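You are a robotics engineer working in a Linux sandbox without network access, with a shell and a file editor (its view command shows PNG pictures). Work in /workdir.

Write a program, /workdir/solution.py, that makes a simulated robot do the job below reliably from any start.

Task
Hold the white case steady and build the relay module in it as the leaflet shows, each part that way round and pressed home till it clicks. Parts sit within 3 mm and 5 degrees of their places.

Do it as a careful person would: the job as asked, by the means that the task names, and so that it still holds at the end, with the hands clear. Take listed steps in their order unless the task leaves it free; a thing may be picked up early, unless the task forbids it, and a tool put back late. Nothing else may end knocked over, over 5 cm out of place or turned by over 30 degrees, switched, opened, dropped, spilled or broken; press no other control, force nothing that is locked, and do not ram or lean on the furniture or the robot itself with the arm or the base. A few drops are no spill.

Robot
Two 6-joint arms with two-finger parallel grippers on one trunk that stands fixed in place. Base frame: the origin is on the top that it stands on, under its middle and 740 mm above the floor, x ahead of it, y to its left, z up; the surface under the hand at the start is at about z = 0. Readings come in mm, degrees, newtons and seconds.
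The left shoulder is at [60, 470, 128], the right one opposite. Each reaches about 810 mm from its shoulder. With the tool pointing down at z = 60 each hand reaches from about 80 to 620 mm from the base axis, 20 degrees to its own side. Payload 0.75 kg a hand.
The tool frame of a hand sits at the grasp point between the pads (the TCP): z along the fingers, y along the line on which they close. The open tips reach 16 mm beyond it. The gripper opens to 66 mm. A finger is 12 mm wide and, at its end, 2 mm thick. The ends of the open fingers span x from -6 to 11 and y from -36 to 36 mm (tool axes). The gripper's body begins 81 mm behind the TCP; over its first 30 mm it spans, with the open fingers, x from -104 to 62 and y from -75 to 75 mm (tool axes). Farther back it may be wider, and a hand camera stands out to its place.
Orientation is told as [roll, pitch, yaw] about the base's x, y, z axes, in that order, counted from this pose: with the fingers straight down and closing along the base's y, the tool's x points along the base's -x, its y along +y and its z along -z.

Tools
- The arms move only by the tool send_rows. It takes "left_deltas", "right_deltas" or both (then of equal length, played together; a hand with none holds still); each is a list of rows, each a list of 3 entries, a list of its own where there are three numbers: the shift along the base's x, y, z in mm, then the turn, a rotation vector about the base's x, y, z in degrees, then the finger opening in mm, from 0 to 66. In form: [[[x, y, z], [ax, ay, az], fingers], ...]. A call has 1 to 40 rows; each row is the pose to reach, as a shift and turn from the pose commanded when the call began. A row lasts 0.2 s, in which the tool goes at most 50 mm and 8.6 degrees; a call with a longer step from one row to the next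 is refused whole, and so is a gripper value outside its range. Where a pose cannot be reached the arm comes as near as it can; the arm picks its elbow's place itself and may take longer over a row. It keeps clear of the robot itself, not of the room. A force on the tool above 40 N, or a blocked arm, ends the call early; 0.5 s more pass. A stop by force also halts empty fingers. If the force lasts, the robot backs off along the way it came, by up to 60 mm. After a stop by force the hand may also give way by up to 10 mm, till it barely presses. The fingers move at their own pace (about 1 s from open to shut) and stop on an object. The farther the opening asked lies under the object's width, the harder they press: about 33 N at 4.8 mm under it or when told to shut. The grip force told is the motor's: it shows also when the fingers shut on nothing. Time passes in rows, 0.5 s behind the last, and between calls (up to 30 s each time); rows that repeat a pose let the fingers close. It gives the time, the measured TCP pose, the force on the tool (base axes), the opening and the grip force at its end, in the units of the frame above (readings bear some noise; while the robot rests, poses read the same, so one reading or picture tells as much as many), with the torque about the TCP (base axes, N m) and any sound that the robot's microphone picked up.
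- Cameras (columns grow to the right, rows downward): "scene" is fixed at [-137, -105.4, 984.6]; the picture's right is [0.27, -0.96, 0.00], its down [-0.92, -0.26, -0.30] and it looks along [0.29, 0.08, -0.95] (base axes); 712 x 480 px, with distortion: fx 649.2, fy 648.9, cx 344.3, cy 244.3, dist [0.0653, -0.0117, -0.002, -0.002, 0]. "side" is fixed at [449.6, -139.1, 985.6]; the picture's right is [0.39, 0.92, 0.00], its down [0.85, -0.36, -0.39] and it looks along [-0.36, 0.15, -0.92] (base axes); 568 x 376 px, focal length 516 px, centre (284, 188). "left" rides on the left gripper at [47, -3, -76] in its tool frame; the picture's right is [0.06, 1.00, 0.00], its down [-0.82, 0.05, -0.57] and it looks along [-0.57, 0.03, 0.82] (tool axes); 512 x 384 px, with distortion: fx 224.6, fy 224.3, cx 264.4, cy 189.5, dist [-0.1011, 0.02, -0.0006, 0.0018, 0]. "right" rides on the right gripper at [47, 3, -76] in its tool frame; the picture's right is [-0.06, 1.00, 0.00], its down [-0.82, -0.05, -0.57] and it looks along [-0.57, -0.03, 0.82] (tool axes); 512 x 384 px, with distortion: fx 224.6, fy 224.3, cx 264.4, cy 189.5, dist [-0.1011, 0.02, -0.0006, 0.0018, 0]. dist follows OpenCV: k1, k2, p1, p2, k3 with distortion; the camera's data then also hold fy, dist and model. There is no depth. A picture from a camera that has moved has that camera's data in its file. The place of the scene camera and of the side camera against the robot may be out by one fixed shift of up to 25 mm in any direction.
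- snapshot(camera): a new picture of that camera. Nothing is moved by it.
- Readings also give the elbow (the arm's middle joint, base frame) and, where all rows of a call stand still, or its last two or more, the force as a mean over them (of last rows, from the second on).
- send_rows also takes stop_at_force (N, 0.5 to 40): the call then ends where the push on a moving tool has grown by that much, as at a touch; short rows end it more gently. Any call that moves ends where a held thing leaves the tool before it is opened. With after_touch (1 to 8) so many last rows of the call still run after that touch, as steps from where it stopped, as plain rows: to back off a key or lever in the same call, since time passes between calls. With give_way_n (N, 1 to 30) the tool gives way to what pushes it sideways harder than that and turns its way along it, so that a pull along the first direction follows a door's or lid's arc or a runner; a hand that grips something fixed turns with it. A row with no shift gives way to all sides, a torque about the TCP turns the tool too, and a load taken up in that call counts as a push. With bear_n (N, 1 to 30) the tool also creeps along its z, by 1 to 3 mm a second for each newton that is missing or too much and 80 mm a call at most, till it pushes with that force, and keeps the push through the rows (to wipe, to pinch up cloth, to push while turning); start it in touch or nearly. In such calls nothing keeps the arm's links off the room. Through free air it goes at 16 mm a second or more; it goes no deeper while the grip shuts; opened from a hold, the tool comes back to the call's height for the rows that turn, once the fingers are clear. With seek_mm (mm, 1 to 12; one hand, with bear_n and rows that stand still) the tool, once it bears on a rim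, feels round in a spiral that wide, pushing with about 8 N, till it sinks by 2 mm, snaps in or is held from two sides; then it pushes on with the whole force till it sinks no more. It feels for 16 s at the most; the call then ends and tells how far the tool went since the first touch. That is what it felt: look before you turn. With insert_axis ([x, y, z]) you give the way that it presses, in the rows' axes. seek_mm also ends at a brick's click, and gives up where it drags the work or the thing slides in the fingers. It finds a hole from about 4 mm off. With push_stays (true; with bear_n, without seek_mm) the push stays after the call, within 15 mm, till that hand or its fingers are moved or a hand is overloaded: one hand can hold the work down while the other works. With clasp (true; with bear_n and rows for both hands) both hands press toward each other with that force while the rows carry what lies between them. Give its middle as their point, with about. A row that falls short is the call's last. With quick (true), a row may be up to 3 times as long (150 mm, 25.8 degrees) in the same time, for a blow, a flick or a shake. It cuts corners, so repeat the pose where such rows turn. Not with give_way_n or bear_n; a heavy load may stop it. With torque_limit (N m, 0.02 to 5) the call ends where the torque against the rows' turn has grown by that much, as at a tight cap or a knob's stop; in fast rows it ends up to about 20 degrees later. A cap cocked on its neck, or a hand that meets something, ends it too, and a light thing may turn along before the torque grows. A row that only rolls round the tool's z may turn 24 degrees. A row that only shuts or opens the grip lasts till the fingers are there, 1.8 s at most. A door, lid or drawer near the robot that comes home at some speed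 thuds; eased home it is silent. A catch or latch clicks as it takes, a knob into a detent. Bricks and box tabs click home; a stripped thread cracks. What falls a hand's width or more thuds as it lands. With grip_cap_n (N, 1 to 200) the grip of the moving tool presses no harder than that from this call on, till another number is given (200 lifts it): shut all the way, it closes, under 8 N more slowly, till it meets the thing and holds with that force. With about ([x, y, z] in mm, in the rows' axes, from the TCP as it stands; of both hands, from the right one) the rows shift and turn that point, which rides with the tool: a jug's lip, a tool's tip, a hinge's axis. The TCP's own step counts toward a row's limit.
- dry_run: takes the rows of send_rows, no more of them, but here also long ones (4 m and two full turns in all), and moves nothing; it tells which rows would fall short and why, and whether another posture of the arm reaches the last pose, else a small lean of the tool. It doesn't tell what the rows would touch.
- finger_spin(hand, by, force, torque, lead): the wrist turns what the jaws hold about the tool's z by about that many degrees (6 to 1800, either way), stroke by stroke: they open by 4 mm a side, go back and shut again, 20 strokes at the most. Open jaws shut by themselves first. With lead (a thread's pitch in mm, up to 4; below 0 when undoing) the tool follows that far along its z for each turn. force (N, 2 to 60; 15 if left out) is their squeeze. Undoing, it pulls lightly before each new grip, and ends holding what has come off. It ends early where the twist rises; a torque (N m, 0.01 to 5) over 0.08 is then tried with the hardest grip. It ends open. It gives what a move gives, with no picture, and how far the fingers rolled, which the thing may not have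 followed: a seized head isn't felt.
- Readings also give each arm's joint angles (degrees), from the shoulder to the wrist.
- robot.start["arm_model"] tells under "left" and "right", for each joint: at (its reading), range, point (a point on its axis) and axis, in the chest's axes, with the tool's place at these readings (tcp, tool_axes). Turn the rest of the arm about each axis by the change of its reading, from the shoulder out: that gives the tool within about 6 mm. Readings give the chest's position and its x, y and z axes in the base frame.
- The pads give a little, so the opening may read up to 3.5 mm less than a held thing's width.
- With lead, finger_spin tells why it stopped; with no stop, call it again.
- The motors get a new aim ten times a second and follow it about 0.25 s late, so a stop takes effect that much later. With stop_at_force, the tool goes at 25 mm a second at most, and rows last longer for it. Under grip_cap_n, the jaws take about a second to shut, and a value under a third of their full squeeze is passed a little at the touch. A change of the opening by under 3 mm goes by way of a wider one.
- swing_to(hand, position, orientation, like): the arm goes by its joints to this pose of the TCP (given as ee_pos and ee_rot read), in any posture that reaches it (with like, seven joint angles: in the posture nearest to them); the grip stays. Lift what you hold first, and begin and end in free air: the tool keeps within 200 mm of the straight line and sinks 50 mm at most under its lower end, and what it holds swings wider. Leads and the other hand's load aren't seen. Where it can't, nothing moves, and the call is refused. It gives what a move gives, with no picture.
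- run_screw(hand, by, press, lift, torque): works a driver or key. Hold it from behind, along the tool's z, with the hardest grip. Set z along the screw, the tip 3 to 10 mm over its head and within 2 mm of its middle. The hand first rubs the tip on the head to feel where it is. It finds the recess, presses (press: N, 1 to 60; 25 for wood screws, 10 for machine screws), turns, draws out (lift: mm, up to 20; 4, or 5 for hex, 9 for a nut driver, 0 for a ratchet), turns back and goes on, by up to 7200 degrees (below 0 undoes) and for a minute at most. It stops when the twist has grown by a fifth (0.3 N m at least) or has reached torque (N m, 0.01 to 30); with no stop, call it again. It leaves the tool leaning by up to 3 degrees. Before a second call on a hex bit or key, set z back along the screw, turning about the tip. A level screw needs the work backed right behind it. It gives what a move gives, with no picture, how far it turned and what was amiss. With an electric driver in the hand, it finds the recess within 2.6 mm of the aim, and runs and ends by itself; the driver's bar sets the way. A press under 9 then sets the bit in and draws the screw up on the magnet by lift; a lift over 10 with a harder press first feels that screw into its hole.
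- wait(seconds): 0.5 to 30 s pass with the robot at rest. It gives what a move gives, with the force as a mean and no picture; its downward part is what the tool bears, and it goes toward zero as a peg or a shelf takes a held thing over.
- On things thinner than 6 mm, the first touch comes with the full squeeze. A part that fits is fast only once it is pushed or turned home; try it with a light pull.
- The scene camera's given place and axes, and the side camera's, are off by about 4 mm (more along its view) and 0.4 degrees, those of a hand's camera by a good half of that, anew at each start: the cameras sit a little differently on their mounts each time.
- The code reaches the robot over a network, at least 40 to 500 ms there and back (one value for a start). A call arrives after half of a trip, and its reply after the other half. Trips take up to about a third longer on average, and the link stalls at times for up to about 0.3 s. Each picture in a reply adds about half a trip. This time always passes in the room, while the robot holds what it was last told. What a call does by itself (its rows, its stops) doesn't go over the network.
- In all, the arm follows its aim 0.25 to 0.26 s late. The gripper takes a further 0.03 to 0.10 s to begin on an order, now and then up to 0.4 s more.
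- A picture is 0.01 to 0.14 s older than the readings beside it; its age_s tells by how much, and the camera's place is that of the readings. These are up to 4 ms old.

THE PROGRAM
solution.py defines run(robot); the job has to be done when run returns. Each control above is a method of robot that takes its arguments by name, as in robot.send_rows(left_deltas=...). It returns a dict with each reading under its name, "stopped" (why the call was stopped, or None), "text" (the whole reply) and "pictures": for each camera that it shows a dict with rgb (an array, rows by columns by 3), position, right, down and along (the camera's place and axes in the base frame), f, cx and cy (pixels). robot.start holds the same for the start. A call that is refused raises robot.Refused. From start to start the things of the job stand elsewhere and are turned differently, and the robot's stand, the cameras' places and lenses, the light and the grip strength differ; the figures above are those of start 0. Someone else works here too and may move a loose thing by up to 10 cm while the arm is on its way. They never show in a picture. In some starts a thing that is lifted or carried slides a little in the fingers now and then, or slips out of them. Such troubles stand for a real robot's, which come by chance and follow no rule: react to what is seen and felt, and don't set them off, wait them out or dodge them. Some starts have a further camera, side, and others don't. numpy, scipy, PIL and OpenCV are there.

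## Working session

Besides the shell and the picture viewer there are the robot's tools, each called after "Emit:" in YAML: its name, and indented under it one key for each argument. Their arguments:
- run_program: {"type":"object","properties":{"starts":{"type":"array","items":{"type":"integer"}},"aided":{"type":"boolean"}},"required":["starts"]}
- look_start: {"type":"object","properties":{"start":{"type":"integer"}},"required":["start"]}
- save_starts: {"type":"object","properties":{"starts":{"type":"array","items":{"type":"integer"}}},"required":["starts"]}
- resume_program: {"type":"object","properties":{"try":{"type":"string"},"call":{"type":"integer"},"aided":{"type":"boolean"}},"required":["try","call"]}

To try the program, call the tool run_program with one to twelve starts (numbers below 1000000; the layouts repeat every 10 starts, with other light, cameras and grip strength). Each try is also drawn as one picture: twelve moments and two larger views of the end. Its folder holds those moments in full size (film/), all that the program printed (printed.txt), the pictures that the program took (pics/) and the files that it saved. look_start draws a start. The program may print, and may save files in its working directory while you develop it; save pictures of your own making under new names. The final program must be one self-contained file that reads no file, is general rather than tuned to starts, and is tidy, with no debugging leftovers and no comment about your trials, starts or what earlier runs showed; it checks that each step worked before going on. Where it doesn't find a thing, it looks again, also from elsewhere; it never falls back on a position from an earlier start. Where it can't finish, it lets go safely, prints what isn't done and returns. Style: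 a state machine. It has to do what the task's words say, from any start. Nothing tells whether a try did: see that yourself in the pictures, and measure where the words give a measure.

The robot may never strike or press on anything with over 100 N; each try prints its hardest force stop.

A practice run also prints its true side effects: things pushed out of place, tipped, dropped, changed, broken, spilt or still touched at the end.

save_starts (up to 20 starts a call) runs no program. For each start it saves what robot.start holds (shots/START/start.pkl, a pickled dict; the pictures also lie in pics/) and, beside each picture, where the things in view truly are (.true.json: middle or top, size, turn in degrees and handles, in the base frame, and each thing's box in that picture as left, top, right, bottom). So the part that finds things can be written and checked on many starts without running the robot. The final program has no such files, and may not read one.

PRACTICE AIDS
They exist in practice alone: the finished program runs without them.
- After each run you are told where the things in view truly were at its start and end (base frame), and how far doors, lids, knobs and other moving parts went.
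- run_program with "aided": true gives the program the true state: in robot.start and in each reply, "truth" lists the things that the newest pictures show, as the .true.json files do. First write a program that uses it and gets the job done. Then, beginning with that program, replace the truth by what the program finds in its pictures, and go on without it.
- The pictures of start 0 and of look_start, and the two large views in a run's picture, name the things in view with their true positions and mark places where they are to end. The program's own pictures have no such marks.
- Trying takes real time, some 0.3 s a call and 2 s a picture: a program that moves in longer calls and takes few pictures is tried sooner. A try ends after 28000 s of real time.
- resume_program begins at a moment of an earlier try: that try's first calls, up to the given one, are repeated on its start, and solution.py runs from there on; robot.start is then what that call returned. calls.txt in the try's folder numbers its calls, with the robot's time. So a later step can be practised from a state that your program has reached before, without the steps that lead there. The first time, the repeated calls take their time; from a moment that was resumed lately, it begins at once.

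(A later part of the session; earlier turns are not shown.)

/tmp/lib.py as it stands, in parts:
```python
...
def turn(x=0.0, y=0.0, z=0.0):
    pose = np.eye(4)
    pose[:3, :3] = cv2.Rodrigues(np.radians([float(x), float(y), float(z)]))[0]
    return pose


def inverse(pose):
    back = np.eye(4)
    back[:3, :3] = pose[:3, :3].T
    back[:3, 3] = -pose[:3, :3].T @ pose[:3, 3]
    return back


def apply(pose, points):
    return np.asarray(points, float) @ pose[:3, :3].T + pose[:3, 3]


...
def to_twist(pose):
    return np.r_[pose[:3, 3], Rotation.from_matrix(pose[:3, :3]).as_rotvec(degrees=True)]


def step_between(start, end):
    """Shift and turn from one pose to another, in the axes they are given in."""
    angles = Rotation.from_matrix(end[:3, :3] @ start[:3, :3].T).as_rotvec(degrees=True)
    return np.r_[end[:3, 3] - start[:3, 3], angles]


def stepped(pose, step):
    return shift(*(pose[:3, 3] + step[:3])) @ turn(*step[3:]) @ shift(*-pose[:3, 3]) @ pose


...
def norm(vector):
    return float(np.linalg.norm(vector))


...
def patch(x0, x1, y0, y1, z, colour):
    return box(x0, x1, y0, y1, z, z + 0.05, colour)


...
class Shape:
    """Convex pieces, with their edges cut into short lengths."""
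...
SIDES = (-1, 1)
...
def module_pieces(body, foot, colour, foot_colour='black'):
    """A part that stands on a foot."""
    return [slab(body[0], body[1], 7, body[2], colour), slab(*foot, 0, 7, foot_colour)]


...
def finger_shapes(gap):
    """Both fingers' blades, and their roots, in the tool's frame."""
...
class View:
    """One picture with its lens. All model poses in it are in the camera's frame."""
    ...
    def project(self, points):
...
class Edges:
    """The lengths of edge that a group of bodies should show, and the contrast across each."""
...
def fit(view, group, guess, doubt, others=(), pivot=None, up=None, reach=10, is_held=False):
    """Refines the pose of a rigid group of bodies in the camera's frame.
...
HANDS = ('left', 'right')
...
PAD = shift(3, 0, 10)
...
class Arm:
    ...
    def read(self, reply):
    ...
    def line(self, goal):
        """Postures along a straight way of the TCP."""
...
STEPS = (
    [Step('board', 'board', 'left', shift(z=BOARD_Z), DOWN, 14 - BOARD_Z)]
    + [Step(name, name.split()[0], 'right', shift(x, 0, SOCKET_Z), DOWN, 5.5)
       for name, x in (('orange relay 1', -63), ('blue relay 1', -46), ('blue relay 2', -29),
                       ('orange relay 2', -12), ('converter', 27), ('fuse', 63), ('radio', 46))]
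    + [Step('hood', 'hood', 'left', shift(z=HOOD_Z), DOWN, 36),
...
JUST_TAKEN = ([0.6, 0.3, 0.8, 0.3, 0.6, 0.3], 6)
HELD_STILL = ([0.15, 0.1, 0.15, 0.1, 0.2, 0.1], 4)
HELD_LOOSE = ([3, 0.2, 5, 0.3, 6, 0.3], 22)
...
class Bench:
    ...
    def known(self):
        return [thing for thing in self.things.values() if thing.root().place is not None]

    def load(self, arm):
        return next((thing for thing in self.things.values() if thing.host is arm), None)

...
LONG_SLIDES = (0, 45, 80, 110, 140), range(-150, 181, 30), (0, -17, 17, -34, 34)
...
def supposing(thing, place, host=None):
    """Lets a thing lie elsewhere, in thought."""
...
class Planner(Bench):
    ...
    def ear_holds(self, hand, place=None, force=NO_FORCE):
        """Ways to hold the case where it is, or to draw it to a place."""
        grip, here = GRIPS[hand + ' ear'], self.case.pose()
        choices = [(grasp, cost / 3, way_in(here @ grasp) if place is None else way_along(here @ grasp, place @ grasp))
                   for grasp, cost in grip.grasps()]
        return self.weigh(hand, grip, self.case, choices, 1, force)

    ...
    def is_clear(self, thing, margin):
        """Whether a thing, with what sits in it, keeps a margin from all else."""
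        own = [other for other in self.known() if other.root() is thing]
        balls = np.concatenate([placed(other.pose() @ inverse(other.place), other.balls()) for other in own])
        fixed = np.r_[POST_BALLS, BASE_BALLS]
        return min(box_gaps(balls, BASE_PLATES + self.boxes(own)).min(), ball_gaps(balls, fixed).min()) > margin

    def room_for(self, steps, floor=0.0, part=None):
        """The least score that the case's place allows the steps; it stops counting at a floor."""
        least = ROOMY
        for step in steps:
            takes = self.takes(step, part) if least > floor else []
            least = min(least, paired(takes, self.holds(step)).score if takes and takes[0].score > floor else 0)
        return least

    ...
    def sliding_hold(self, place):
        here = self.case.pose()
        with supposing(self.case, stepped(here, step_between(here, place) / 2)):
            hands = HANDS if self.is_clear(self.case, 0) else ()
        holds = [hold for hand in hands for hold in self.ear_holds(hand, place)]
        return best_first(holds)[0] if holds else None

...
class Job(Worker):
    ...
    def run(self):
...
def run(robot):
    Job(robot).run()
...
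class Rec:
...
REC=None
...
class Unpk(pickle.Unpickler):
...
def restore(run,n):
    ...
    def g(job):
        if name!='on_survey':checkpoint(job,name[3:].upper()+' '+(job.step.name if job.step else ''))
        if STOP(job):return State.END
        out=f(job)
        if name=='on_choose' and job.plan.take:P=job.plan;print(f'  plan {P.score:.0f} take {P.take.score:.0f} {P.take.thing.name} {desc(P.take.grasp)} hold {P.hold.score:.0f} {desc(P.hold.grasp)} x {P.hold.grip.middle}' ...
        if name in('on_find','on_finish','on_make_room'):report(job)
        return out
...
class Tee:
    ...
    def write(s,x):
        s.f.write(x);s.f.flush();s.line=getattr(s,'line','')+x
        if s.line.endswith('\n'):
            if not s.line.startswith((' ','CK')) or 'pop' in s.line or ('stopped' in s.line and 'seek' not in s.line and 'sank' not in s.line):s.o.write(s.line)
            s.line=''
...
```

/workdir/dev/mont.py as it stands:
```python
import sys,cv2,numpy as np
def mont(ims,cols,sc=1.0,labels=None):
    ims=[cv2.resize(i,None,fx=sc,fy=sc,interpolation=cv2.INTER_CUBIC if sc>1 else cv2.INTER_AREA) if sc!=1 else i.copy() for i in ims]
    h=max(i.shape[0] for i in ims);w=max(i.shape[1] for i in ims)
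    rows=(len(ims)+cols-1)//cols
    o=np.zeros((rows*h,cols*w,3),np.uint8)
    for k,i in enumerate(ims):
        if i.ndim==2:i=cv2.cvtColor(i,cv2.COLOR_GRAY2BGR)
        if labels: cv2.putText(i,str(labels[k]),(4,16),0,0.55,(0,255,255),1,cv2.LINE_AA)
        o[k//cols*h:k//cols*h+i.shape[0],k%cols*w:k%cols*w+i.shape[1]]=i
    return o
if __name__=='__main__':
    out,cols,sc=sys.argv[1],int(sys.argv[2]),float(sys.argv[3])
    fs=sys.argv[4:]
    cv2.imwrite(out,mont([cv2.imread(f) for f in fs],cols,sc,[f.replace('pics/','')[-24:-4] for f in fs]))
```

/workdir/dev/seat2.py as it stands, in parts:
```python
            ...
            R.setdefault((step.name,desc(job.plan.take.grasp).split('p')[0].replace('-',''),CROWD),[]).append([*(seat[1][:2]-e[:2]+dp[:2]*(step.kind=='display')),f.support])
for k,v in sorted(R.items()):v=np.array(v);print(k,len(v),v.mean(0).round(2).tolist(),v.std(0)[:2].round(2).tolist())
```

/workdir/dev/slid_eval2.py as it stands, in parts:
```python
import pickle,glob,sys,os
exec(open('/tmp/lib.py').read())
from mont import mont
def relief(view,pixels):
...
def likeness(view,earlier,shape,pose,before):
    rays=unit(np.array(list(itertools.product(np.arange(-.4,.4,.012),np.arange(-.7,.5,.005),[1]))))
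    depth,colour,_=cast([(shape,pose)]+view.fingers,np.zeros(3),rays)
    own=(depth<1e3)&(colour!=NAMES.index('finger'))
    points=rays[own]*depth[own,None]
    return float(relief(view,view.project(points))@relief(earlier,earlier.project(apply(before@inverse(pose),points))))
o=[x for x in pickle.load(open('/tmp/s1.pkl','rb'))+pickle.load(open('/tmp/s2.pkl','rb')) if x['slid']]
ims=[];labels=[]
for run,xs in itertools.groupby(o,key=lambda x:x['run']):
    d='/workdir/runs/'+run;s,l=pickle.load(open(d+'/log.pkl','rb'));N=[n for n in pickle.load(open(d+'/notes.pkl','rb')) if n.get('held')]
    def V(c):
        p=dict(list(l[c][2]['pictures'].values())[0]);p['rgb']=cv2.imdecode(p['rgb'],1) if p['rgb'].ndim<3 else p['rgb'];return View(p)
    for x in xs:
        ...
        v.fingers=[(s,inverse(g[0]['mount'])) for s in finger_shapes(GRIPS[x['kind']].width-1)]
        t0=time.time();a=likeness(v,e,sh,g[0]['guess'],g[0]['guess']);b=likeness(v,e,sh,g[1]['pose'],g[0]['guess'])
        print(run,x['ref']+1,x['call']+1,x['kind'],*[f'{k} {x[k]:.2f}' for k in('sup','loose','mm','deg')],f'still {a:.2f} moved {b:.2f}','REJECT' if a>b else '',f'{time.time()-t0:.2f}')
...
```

View /workdir/v/a.png

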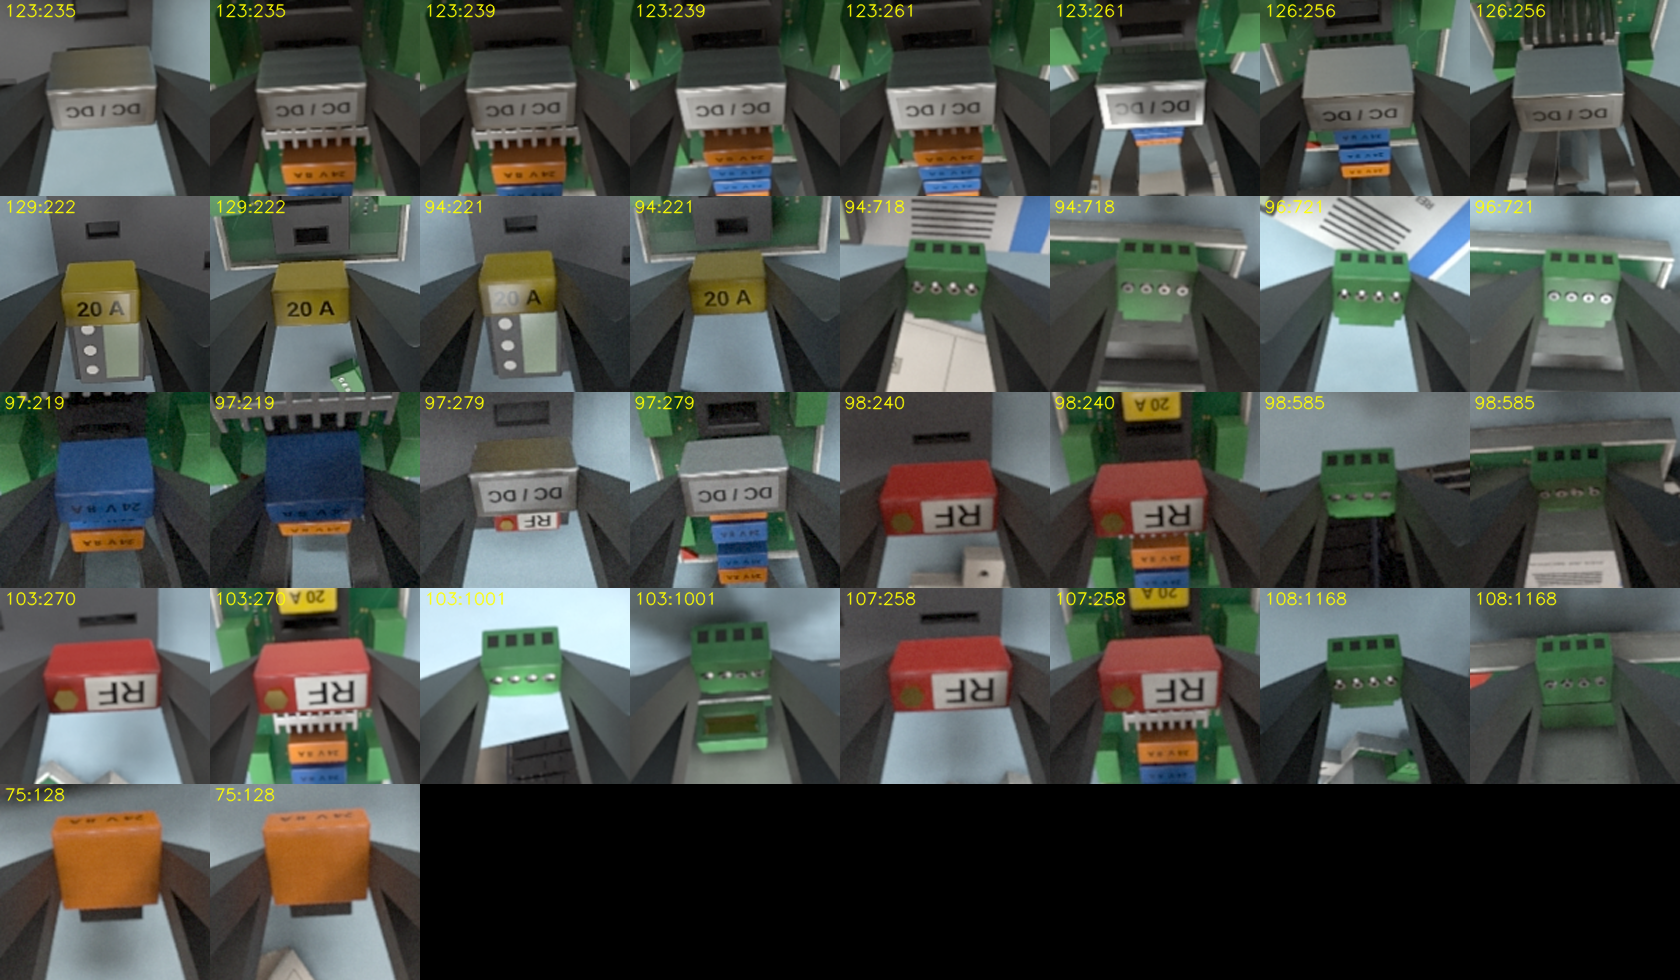

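```bash
cd /workdir/dev; python - <<'EOF'
s=open('slid_eval2.py').read()
a=s.index("        t0=time.time();a=likeness")
s=s[:a]+'''        G=g[0]['guess'];pv=inverse(g[0]['mount']@G)@PAD;up=inverse(v.given)[:3,2];row=[]
        for doubt,reach,held in((*HELD_STILL,False),([3,.2,5,.3,1.2,.3],22,True),(*HELD_LOOSE,True)):
            f=fit(v,[(sh,np.eye(4))],G,doubt,[],pv,up,reach,held);k=likeness(v,e,sh,f.pose,G);er=step_between(G,f.pose)
            row.append((f.support+.5*k-.15*held-.008*norm(er[3:]),f.support,k,norm(er[:3]),norm(er[3:]),f.pose))
        b=int(np.argmax([r[0] for r in row]))
        print(run[9:],x['call']+1,x['kind'][:5],f"was {x['mm']:.1f}/{x['deg']:.0f} |",' | '.join(f"{'*' if i==b else ' '}{r[1]:.2f} {r[2]:.2f} {r[3]:.1f}/{r[4]:.0f}" for i,r in enumerate(row)))
        if x['deg']>5 or b==0:
            o=cv2.resize((255*(v.rgb[...,::-1]/255)**.7).astype(np.uint8),None,fx=2,fy=2,interpolation=cv2.INTER_CUBIC);E=Edges(v,[(sh,np.eye(4))],row[b][5],[],up,True)
            for p,q in zip(*(v.project(apply(row[b][5],E.points+E.halves*s)) for s in(-.5,.5))):cv2.line(o,tuple(np.round(((p+.5)*2-.5)*16).astype(int)),tuple(np.round(((q+.5)*2-.5)*16).astype(int)),(0,255,255),1,cv2.LINE_AA,4)
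            ims.append(o[200:460,400:660]);labels.append(f"{run[9:]}:{x['call']+1} {b}")
cv2.imwrite('/workdir/v/a.png',mont(ims,6,1,labels))
'''
open('slid_eval3.py','w').write(s)
EOF
python slid_eval3.py
```

```text
122 735 plug was 2.2/7 |  0.51 -0.04 0.0/0 |  0.66 0.02 6.6/1 | *0.69 0.31 2.2/7
123 235 conve was 3.2/12 |  0.49 0.37 0.1/0 | *0.61 0.52 1.7/2 |  0.74 0.26 3.2/12
123 239 conve was 6.5/17 | *0.44 0.67 0.0/0 |  0.62 0.12 3.8/2 |  0.55 0.28 5.4/12
123 261 conve was 0.5/9 | *0.45 0.32 0.1/0 |  0.57 0.36 3.4/1 |  0.60 -0.07 12.0/10
123 392 conve was 2.2/6 |  0.46 0.13 0.1/0 | *0.61 0.30 0.5/1 |  0.68 0.23 5.9/10
123 642 plug was 4.5/12 |  0.38 -0.08 0.2/0 |  0.69 0.23 3.2/0 | *0.70 0.58 3.8/10
123 781 plug was 3.5/9 |  0.67 0.42 0.4/0 |  0.75 0.65 0.8/0 | *0.81 0.65 0.3/3
126 251 conve was 5.0/16 |  0.56 0.10 0.0/0 |  0.60 0.08 0.2/0 | *0.76 0.31 5.0/16
126 256 conve was 5.2/18 | *0.50 0.35 0.1/0 |  0.54 0.34 0.6/0 |  0.72 0.08 5.2/18
128 339 hood was 2.2/4 |  0.49 0.35 0.4/1 | *0.95 0.84 2.1/4 |  0.95 0.84 2.2/4
129 222 fuse was 2.0/1 |  0.64 0.43 0.1/0 |  0.90 0.39 1.3/2 | *0.93 0.43 1.6/4
129 252 radio was 3.9/2 |  0.33 -0.31 0.4/0 |  0.84 0.22 3.8/2 | *0.87 0.19 3.9/3
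94 221 fuse was 2.5/1 |  0.69 0.07 0.0/0 | *0.93 0.01 3.2/1 |  0.90 0.07 1.8/4
94 718 plug was 0.9/5 | *0.44 0.43 0.0/0 |  0.65 -0.06 1.9/2 |  0.65 -0.11 1.6/3
96 721 plug was 1.1/4 | *0.44 0.32 0.1/0 |  0.68 0.05 2.0/1 |  0.68 0.05 1.7/2
97 215 blue was 7.5/18 |  0.27 -0.13 0.2/0 | *0.65 0.60 2.8/1 |  0.63 0.37 2.6/2
97 219 blue was 5.5/14 |  0.28 0.23 0.2/0 |  0.67 0.00 2.5/1 | *0.73 0.21 5.6/14
97 279 conve was 1.3/4 | *0.63 0.77 0.1/0 |  0.75 0.57 0.9/1 |  0.84 0.34 1.3/4
97 541 plug was 4.0/2 |  0.44 0.21 0.4/0 | *0.69 0.64 3.8/1 |  0.68 0.62 3.6/1
98 240 radio was 1.3/3 |  0.62 0.68 0.1/0 |  0.85 0.62 1.4/2 | *0.86 0.65 1.7/3
98 585 plug was 1.9/4 | *0.46 0.47 0.4/0 |  0.67 0.33 2.7/2 |  0.68 0.37 2.4/4
103 224 conve was 2.0/2 |  0.54 -0.05 0.2/0 | *0.80 0.76 2.4/1 |  0.80 0.75 2.2/2
103 270 radio was 2.1/3 |  0.59 0.81 0.1/0 |  0.89 0.62 1.8/3 | *0.90 0.64 2.1/4
103 677 plug was 6.0/1 |  0.26 -0.68 0.1/0 |  0.28 -0.53 2.7/0 | *0.37 0.16 10.4/8
103 738 plug was 2.1/0 |  0.21 -0.05 0.1/0 |  0.36 0.02 8.4/1 | *0.43 0.02 2.7/6
103 1001 plug was 0.8/9 |  0.45 0.09 0.1/0 | *0.63 0.31 1.3/2 |  0.68 0.09 0.6/8
104 117 blue was 2.4/2 |  0.26 0.16 0.3/0 | *0.78 0.59 2.2/0 |  0.79 0.44 2.4/2
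104 165 orang was 2.3/0 |  0.51 0.24 0.3/0 |  0.82 0.47 3.6/0 | *0.84 0.47 3.6/0
104 240 conve was 1.3/2 |  0.23 -0.24 0.0/0 |  0.75 0.08 1.6/1 | *0.76 0.08 1.4/2
104 294 radio was 4.6/4 |  0.46 -0.00 0.4/0 |  0.76 0.55 4.1/2 | *0.82 0.50 4.7/5
104 467 plug was 4.9/2 |  0.51 0.28 0.4/0 | *0.74 0.46 4.9/1 |  0.75 0.44 4.9/2
107 165 blue was 4.7/1 |  0.10 -0.06 0.0/0 | *0.88 0.49 5.0/1 |  0.89 0.45 4.9/1
107 258 radio was 1.5/3 |  0.61 0.82 0.1/0 |  0.86 0.69 1.6/3 | *0.87 0.70 1.8/4
107 822 plug was 3.8/9 |  0.44 0.32 0.5/0 |  0.78 0.67 2.4/0 | *0.80 0.69 3.2/3
107 1287 plug was 1.9/3 |  0.47 0.09 0.3/0 | *0.69 0.45 3.0/2 |  0.71 0.40 2.7/3
108 1168 plug was 0.4/4 | *0.50 0.29 0.3/0 |  0.66 0.20 1.3/0 |  0.66 0.10 0.3/7
72 50 board was 5.0/1 |  0.26 0.05 0.1/0 |  0.80 0.61 5.1/1 | *0.81 0.61 5.1/1
75 128 orang was 2.4/5 |  0.04 0.54 0.0/0 | *0.47 0.05 5.9/0 |  0.51 0.02 12.2/9
75 331 conve was 4.2/1 |  0.32 -0.31 0.3/0 | *0.78 0.79 4.7/1 |  0.78 0.80 4.6/1
75 486 fuse was 1.7/0 |  0.60 0.26 0.1/0 | *0.83 0.55 2.2/1 |  0.82 0.53 2.3/1
75 1019 plug was 4.2/1 |  0.08 -0.05 0.0/0 | *0.73 0.47 5.7/0 |  0.71 0.49 5.7/0
78 48 board was 12.7/1 |  0.18 0.01 0.2/0 |  0.81 0.59 12.7/1 | *0.81 0.59 12.7/1
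78 235 orang was 4.3/1 |  0.32 -0.03 0.1/0 | *0.71 0.58 4.7/0 |  0.71 0.27 4.9/4
```

View /workdir/v/a.png

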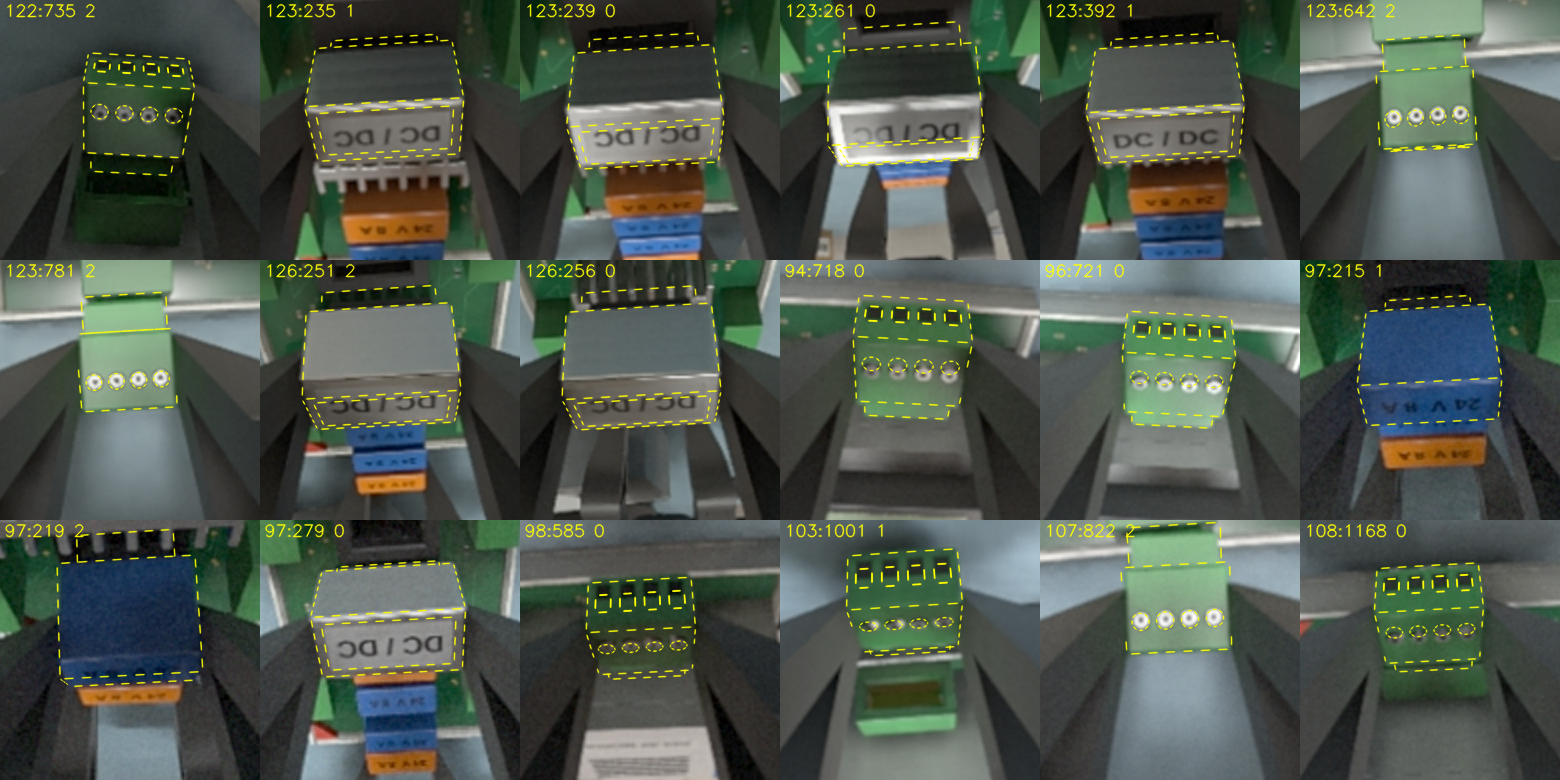

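```bash
cd /workdir/dev; sed -n 1,86p ../src/b_solid.py | grep -n "PALETTE\|COLOURS\|'ink'\|'label'\|'silver'\|def patch" -A2 | head -40; cat > conv_eval.py <<'EOF'
import pickle,glob,sys,os
exec(open('/tmp/lib.py').read())
exec(open('slid_eval2.py').read().split("o=[x for")[0].split('import mont')[1])
body=module_pieces((7.9,15.9,28.5),(5.5,13),'silver');lab=[patch(-6,6,-14,14,28.5,'label')]
txt=lambda z,c:[patch(-1.9,1.9,s*3.6,s*11.4,z,c) for s in SIDES]
M={'now':body+lab,'bare':body,'lab+txt':body+lab+txt(28.6,'ink'),'txt':body+txt(28.5,'ink')}
M={k:Shape(v,3.5) for k,v in M.items()}
if not os.path.exists('/tmp/conv.pkl'):
  D=[]
  for d in sorted(glob.glob('/workdir/runs/0[456]*')):
    if not os.path.exists(d+'/notes.pkl'):continue
    N=[n for n in pickle.load(open(d+'/notes.pkl','rb')) if n.get('held') and n.get('call',-1)>=0 and n['kind']=='converter']
    if not N:continue
    s,l=pickle.load(open(d+'/log.pkl','rb'));seq=[]
    for c,g in itertools.groupby(N,key=lambda n:n['call']):
        seq.append((c,list(l[c][2]['pictures'].values())[0],next(g)))
    D.append((d[14:],seq[:5]))
  pickle.dump(D,open('/tmp/conv.pkl','wb'))
D=pickle.load(open('/tmp/conv.pkl','rb'));print(len(D))
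def V(p,n):
    p=dict(p);p['rgb']=cv2.imdecode(p['rgb'],1) if p['rgb'].ndim<3 else p['rgb'];v=View(p);v.fingers=[(s,inverse(n['mount'])) for s in finger_shapes(31)];return v
for name in sys.argv[1:]:
    sh=M[name];S=[];E=[];bad=[];J=[]
    for run,seq in D:
        n=seq[0][2];e=V(seq[0][1],n);pv=inverse(n['mount']@n['guess'])@PAD
        f=fit(e,[(sh,np.eye(4))],n['guess'],JUST_TAKEN[0],[],pv,inverse(e.given)[:3,2],6);G=f.pose;J.append(np.r_[f.support,to_twist(inverse(n['guess'])@G)])
        for c,p,_ in seq[1:]:
            v=V(p,n);up=inverse(v.given)[:3,2]
            a=fit(v,[(sh,np.eye(4))],G,HELD_STILL[0],[],pv,up,4);b=fit(v,[(sh,np.eye(4))],G,HELD_LOOSE[0],[],pv,up,22,True);er=step_between(G,b.pose)
            S.append(a.support);E.append((norm(er[:3]),norm(er[3:])))
            if norm(er[3:])>5 and b.support>a.support+.15:bad.append(f'{run[9:]}:{c+1} {a.support:.2f}>{b.support:.2f} {norm(er[3:]):.0f}')
    print(name,'taken',np.mean(J,0).round(2).tolist(),'still',np.percentile(S,[5,25,50]).round(2).tolist(),'loose mm/deg',np.percentile(E,[50,75,90],axis=0).T.round(1).tolist(),len(S),bad)
EOF
sed -i 's/\.round(2)\.tolist/.round(2).tolist/' conv_eval.py; python conv_eval.py; (python conv_eval.py now bare & python conv_eval.py lab+txt txt; wait)
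```

```text
5:COLOURS = {
6-    'table': (122, 154, 178), 'white': (228, 228, 226), 'key': (222, 70, 56),
7-    'pcb': (44, 106, 62), 'header': (74, 160, 80), 'socket': (60, 58, 62),
--
9:    'band': (44, 96, 186), 'ink': (55, 55, 58), 'tray': (62, 61, 66),
10:    'orange': (226, 122, 38), 'blue': (44, 86, 180), 'silver': (175, 176, 182),
11:    'red': (170, 40, 36), 'yellow': (216, 184, 40), 'label': (225, 225, 228),
12-    'gold': (200, 160, 70), 'black': (48, 47, 52), 'screen': (150, 178, 145),
13-    'plug': (74, 165, 84), 'screw': (150, 150, 150), 'finger': (30, 31, 33),
--
15:NAMES = list(COLOURS)
16:PALETTE = np.array([COLOURS[name] for name in NAMES], np.float32)
17-SIDE_SHADE = 0.62
18-MAX_PLANES = 12
--
41:def patch(x0, x1, y0, y1, z, colour):
42-    return box(x0, x1, y0, y1, z, z + 0.05, colour)
43-
71
71
now taken [0.68, -0.1, -0.05, -0.18, -0.0, 0.34, 0.02] still [0.43, 0.56, 0.62] loose mm/deg [[1.2, 2.1, 3.3], [1.7, 4.8, 6.3]] 222 ['83:227 0.66>0.84 5', '87:217 0.61>0.85 5', '88:186 0.60>0.78 5', '78:323 0.16>0.81 18', '78:325 0.23>0.76 18', '78:327 0.26>0.67 18', '78:330 0.20>0.73 24', '91:246 0.62>0.78 6', '98:192 0.60>0.80 6', '105:220 0.59>0.75 6', '108:203 0.61>0.80 5', '123:235 0.49>0.74 12', '126:251 0.56>0.75 15', '126:263 0.54>0.70 5']
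bare taken [0.78, -0.1, 0.0, -0.01, -0.01, 0.25, 0.01] still [0.42, 0.61, 0.69] loose mm/deg [[1.2, 2.5, 3.7], [1.6, 4.7, 6.6]] 222 ['53:215 0.23>0.71 8', '63:222 0.44>0.75 6', '67:240 0.46>0.74 7', '68:193 0.61>0.77 10', '68:195 0.59>0.77 9', '75:197 0.65>0.81 8', '78:191 0.47>0.75 5', '81:314 0.63>0.79 6', '82:221 0.50>0.73 6', '83:223 0.54>0.73 6', '87:217 0.65>0.88 5', '88:186 0.65>0.85 5', '78:323 0.07>0.89 18', '78:325 0.10>0.76 18', '78:327 0.10>0.75 25', '78:330 0.05>0.66 9', '91:246 0.63>0.82 9', '95:206 0.53>0.75 9', '101:230 0.61>0.76 6', '105:218 0.50>0.74 6', '108:203 0.66>0.86 5', '123:235 0.52>0.73 5', '126:263 0.58>0.80 9', '127:248 0.49>0.75 15', '127:252 0.50>0.66 14', '128:208 0.57>0.75 6', '128:212 0.68>0.84 5']
71
lab+txt taken [0.68, -0.1, -0.09, -0.12, 0.01, 0.28, 0.01] still [0.44, 0.61, 0.66] loose mm/deg [[1.3, 2.0, 3.4], [2.1, 4.6, 6.4]] 222 ['78:323 0.26>0.79 18', '78:325 0.31>0.76 18', '78:327 0.32>0.66 21', '78:330 0.30>0.74 26', '104:238 0.48>0.80 5']
txt taken [0.77, -0.09, 0.02, 0.02, -0.01, 0.24, 0.01] still [0.46, 0.65, 0.71] loose mm/deg [[1.2, 2.3, 3.4], [1.5, 4.6, 6.7]] 222 ['53:215 0.25>0.69 8', '63:222 0.50>0.68 6', '67:240 0.52>0.70 7', '81:314 0.62>0.79 5', '87:217 0.67>0.85 5', '78:323 0.16>0.84 18', '78:325 0.20>0.76 18', '78:327 0.19>0.67 23', '78:330 0.19>0.54 7', '97:285 0.55>0.73 5', '108:203 0.70>0.85 5', '122:236 0.64>0.84 5']
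```

```bash
cd /workdir; grep -n "watch(\|HELD_LOOSE\|\.fall()" src/*.py; sed -n 1,60p src/d_wsearch.py; cat dev/ed.py; cd dev; sed -i "s/M={'now':body+lab,/M={'now':body+lab,'grey':body+lab+txt(28.6,'screw'),'fins':body+lab+txt(28.6,'fins'),/" conv_eval.py; (python conv_eval.py grey & python conv_eval.py fins; wait); sed -n 5,14p ../src/b_solid.py
```

```text
src/h_job.py:17:HELD_LOOSE = ([3, 0.2, 5, 0.3, 6, 0.3], 22)
src/h_job.py:171:        found = fit(view, self.group(thing), guess, doubt, others, pivot, camera[:3, 2], reach, level is HELD_LOOSE)
src/h_job.py:252:    def watch(self, view, part, level=HELD_STILL, enough=0.55):
src/h_job.py:256:            loose = self.measure(view, part, HELD_LOOSE)
src/j_work.py:79:        self.watch(self.look(arm), part, JUST_TAKEN)
src/j_work.py:90:        self.watch(view, part)
src/j_work.py:124:        self.watch(view, part)
src/j_work.py:135:        self.watch(view, part, enough=0.72)
src/k_job.py:191:        part.fall()
src/k_job.py:251:                    part.fall()
src/k_job.py:279:                    self.load(arm).fall()
# ----------------------------------------------------------------------------
# Searching: a model's colours are tried all over the table.
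# ----------------------------------------------------------------------------

FAMILIES = (('table',), ('white', 'fins', 'hood', 'silver', 'label', 'screen'), ('socket', 'tray', 'black'),
            ('pcb', 'header', 'plug'), ('band', 'blue'), ('key', 'red'), ('orange',), ('yellow',))
FAMILY = np.array([next((k for k, names in enumerate(FAMILIES) if name in names), -1) for name in NAMES])


def soft(value, limit, width):
    return 0.5 + 0.5 * np.tanh((value - limit) / width)


def table_colour(view):
    """The logarithm of the table's colour in a wide view, which tells the camera's colour cast."""
    spots = apply(inverse(view.given), grid_of((170, 0), (150, 380), 10))
    pixels = view.project(spots[spots[:, 2] > 0.7 * np.linalg.norm(spots[:, :2], axis=1)])
    logs = np.log(view.sample(pixels[view.inside(pixels)]) + 8)
    logs = logs[logs[:, 2] > np.percentile(logs[:, 2], 90) - 0.9]
    return np.percentile(logs - logs[:, 2:], 35, axis=0) + np.median(logs[:, 2])


class Colours:
    """How much each pixel of a view looks like each family of colours."""

    def __init__(self, view, usual_table, covers, balls):
        self.view = view
        logs = np.log(cv2.GaussianBlur(view.rgb, (0, 0), 0.8) + 8) - usual_table
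        red, green = logs[..., 0] - logs[..., 2], logs[..., 1] - logs[..., 2]
        table = (red > -0.4) & (red < 0.11) & (green > -0.24) & (green < 0.06) & (logs[..., 2] > -0.65)
        if table.mean() > 0.02:
            logs -= np.median(logs[table], axis=0)
        light = logs.mean(axis=2)
        logs += np.log(PALETTE[0] + 8)
        warmth, verdure = logs[..., 0] - logs[..., 2], logs[..., 1] - logs[..., ::2].mean(axis=2)
        warm, blue = soft(warmth, 0.3, 0.15), soft(-warmth, 0.68, 0.14)
        green = soft(verdure, 0.2, 0.07) * (1 - warm)
        plain = (1 - warm) * (1 - blue) * (1 - green)
        dark, lit, cool = soft(-light, 0.45, 0.15), soft(light, -0.9, 0.15), soft(-warmth, 0.235, 0.05)
        yellow, red = soft(verdure / np.maximum(warmth, 0.3), 0.26, 0.08), soft(-verdure, 0.09, 0.06)
        bluish = soft(-warmth, 0.235 + 0.25 * np.clip(light, -0.4, 0), 0.05)
        self.maps = np.stack([plain * lit * bluish, plain * lit * (1 - cool), plain * dark, green, blue,
                              warm * red, warm * (1 - red) * (1 - yellow), warm * yellow], axis=2)
        self.maps[..., 5] = cv2.dilate(self.maps[..., 5], np.ones((5, 5), np.uint8))
        glare = cv2.dilate(soft(view.smooth.min(axis=2), 240, 8), np.ones((5, 5), np.uint8))
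        self.maps = np.maximum(self.maps, 0.5 * glare[..., None])
        self.maps[self.covered(view.fingers + covers, balls)] = -1

    def for_stray(self, family, bodies):
        """A copy in which a part of one family may lie on any other colour; known bodies of that family are hidden."""
        other = copy.copy(self)
        own = self.maps[..., family] * (1 - self.maps[..., FAMILY[NAMES.index('black')]])
        other.maps = np.dstack([1 - own, self.maps[..., 1:]])
        other.maps[..., family] = own
        other.maps[(self.maps[..., 0] < 0) | self.covered(bodies, [], family)] = -1
        return other

    def covered(self, bodies, balls, family=None):
        view = self.view
        columns, rows = np.meshgrid(*[np.arange(2, side, 4.0) for side in view.size])
def sub(p,*pairs):
    p='/workdir/'+p;s=open(p).read()
    for a,b in pairs:
        assert s.count(a)>=1,(p,a);s=s.replace(a,b)
    open(p,'w').write(s)
71
grey taken [0.68, -0.1, -0.09, -0.12, 0.01, 0.28, 0.01] still [0.44, 0.61, 0.66] loose mm/deg [[1.3, 2.0, 3.4], [2.1, 4.6, 6.5]] 222 ['78:323 0.26>0.78 18', '78:325 0.31>0.76 18', '78:327 0.32>0.66 20', '78:330 0.30>0.74 26']
71
fins taken [0.69, -0.12, -0.03, -0.1, -0.01, 0.28, 0.01] still [0.42, 0.62, 0.67] loose mm/deg [[1.3, 1.9, 3.4], [1.8, 4.5, 6.3]] 222 ['78:323 0.27>0.80 18', '78:325 0.33>0.77 18', '78:327 0.36>0.67 20', '78:330 0.32>0.74 26']
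COLOURS = {
    'table': (122, 154, 178), 'white': (228, 228, 226), 'key': (222, 70, 56),
    'pcb': (44, 106, 62), 'header': (74, 160, 80), 'socket': (60, 58, 62),
    'hole': (30, 30, 32), 'fins': (215, 215, 220), 'hood': (184, 186, 192),
    'band': (44, 96, 186), 'ink': (55, 55, 58), 'tray': (62, 61, 66),
    'orange': (226, 122, 38), 'blue': (44, 86, 180), 'silver': (175, 176, 182),
    'red': (170, 40, 36), 'yellow': (216, 184, 40), 'label': (225, 225, 228),
    'gold': (200, 160, 70), 'black': (48, 47, 52), 'screen': (150, 178, 145),
    'plug': (74, 165, 84), 'screw': (150, 150, 150), 'finger': (30, 31, 33),
}
```

```bash
cd /workdir/dev; grep -n "CK" ../runs/060_start125/trace.txt | grep -A6 -m1 "RELEASE display"; cat > /tmp/t125.py <<'EOF'
import sys
sys.argv=['x','[]']
exec(open('plan_rand.py').read().split("if __name__")[0])
r=R();r.start=pickle.load(open('/workdir/shots/5/start.pkl','rb'));r.Refused=Exception;REC=Rec(r)
cks=sorted(int(f.split('ck_')[1][:-4]) for f in glob.glob('/workdir/runs/060_start125/ck_*.pkl'))
job=restore('060_start125',cks[-6]);step=STEPS[10]
print([(t.name,to_twist(t.place)[[0,1,5]].round().tolist()) for t in job.known() if t.host is None],len(job.done),to_twist(job.berth)[[0,1,5]].round())
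print('here',[(h,[round(o.score) for o in job.ear_holds(h)[:4]]) for h in HANDS],job.is_clear(job.case,0),job.is_clear(job.case,10))
n=0
for length,way,yaw in itertools.product(*LONG_SLIDES):
    if not length and way:continue
    place=stepped(job.berth,np.r_[apply(turn(z=way),[length,0,0]),0,0,yaw])
    with supposing(job.case,place):
        if not job.is_clear(job.case,10):continue
        sc=job.room_for([step])
    if sc>2:
        h=job.sliding_hold(place);print(length,way,yaw,round(sc,1),h and round(h.score),[len(job.ear_holds(x,place)) for x in HANDS]);n+=1
        if n>25:break
EOF
timeout 200 python /tmp/t125.py
```

```text
442:CK 377 (377) RELEASE display 883s
445:CK 381 (381) CHOOSE display 895s
447:CK 386 (386) RECOVER front left plug 921s
448:CK 392 (392) CHOOSE front left plug 930s
450:CK 392 (392) RECOVER front left plug 937s
451:CK 398 (398) CHOOSE front left plug 946s
452:CK 398 (398) FIND front left plug 946s
[('tray', [175.0, -240.0, -99.0]), ('case', [162.0, 98.0, -122.0]), ('leaflet', [393.0, 59.0, -82.0]), ('rails', [24.0, 264.0, -78.0]), ('plug 1', [-20.0, -164.0, -80.0]), ('plug 2', [31.0, -212.0, 109.0]), ('plug 3', [-16.0, -216.0, 75.0]), ('plug 4', [23.0, -163.0, -80.0])] 10 [ 163.   98. -122.]
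here [('left', [15, 15, 15, 12]), ('right', [])] True True
45 -120 34 7.5 None [0, 0]
45 -90 34 8.4 None [0, 0]
45 -60 34 6.9 None [0, 0]
45 -30 34 4.8 None [0, 0]
80 -120 17 2.3 None [0, 0]
80 -90 17 2.0 None [0, 0]
80 -90 34 9.8 None [0, 0]
80 -60 34 11.4 None [0, 0]
110 -90 0 2.3 None [0, 0]
110 -90 17 3.2 None [0, 0]
110 -60 34 13.5 None [0, 0]
140 -60 34 10.8 None [0, 0]
```

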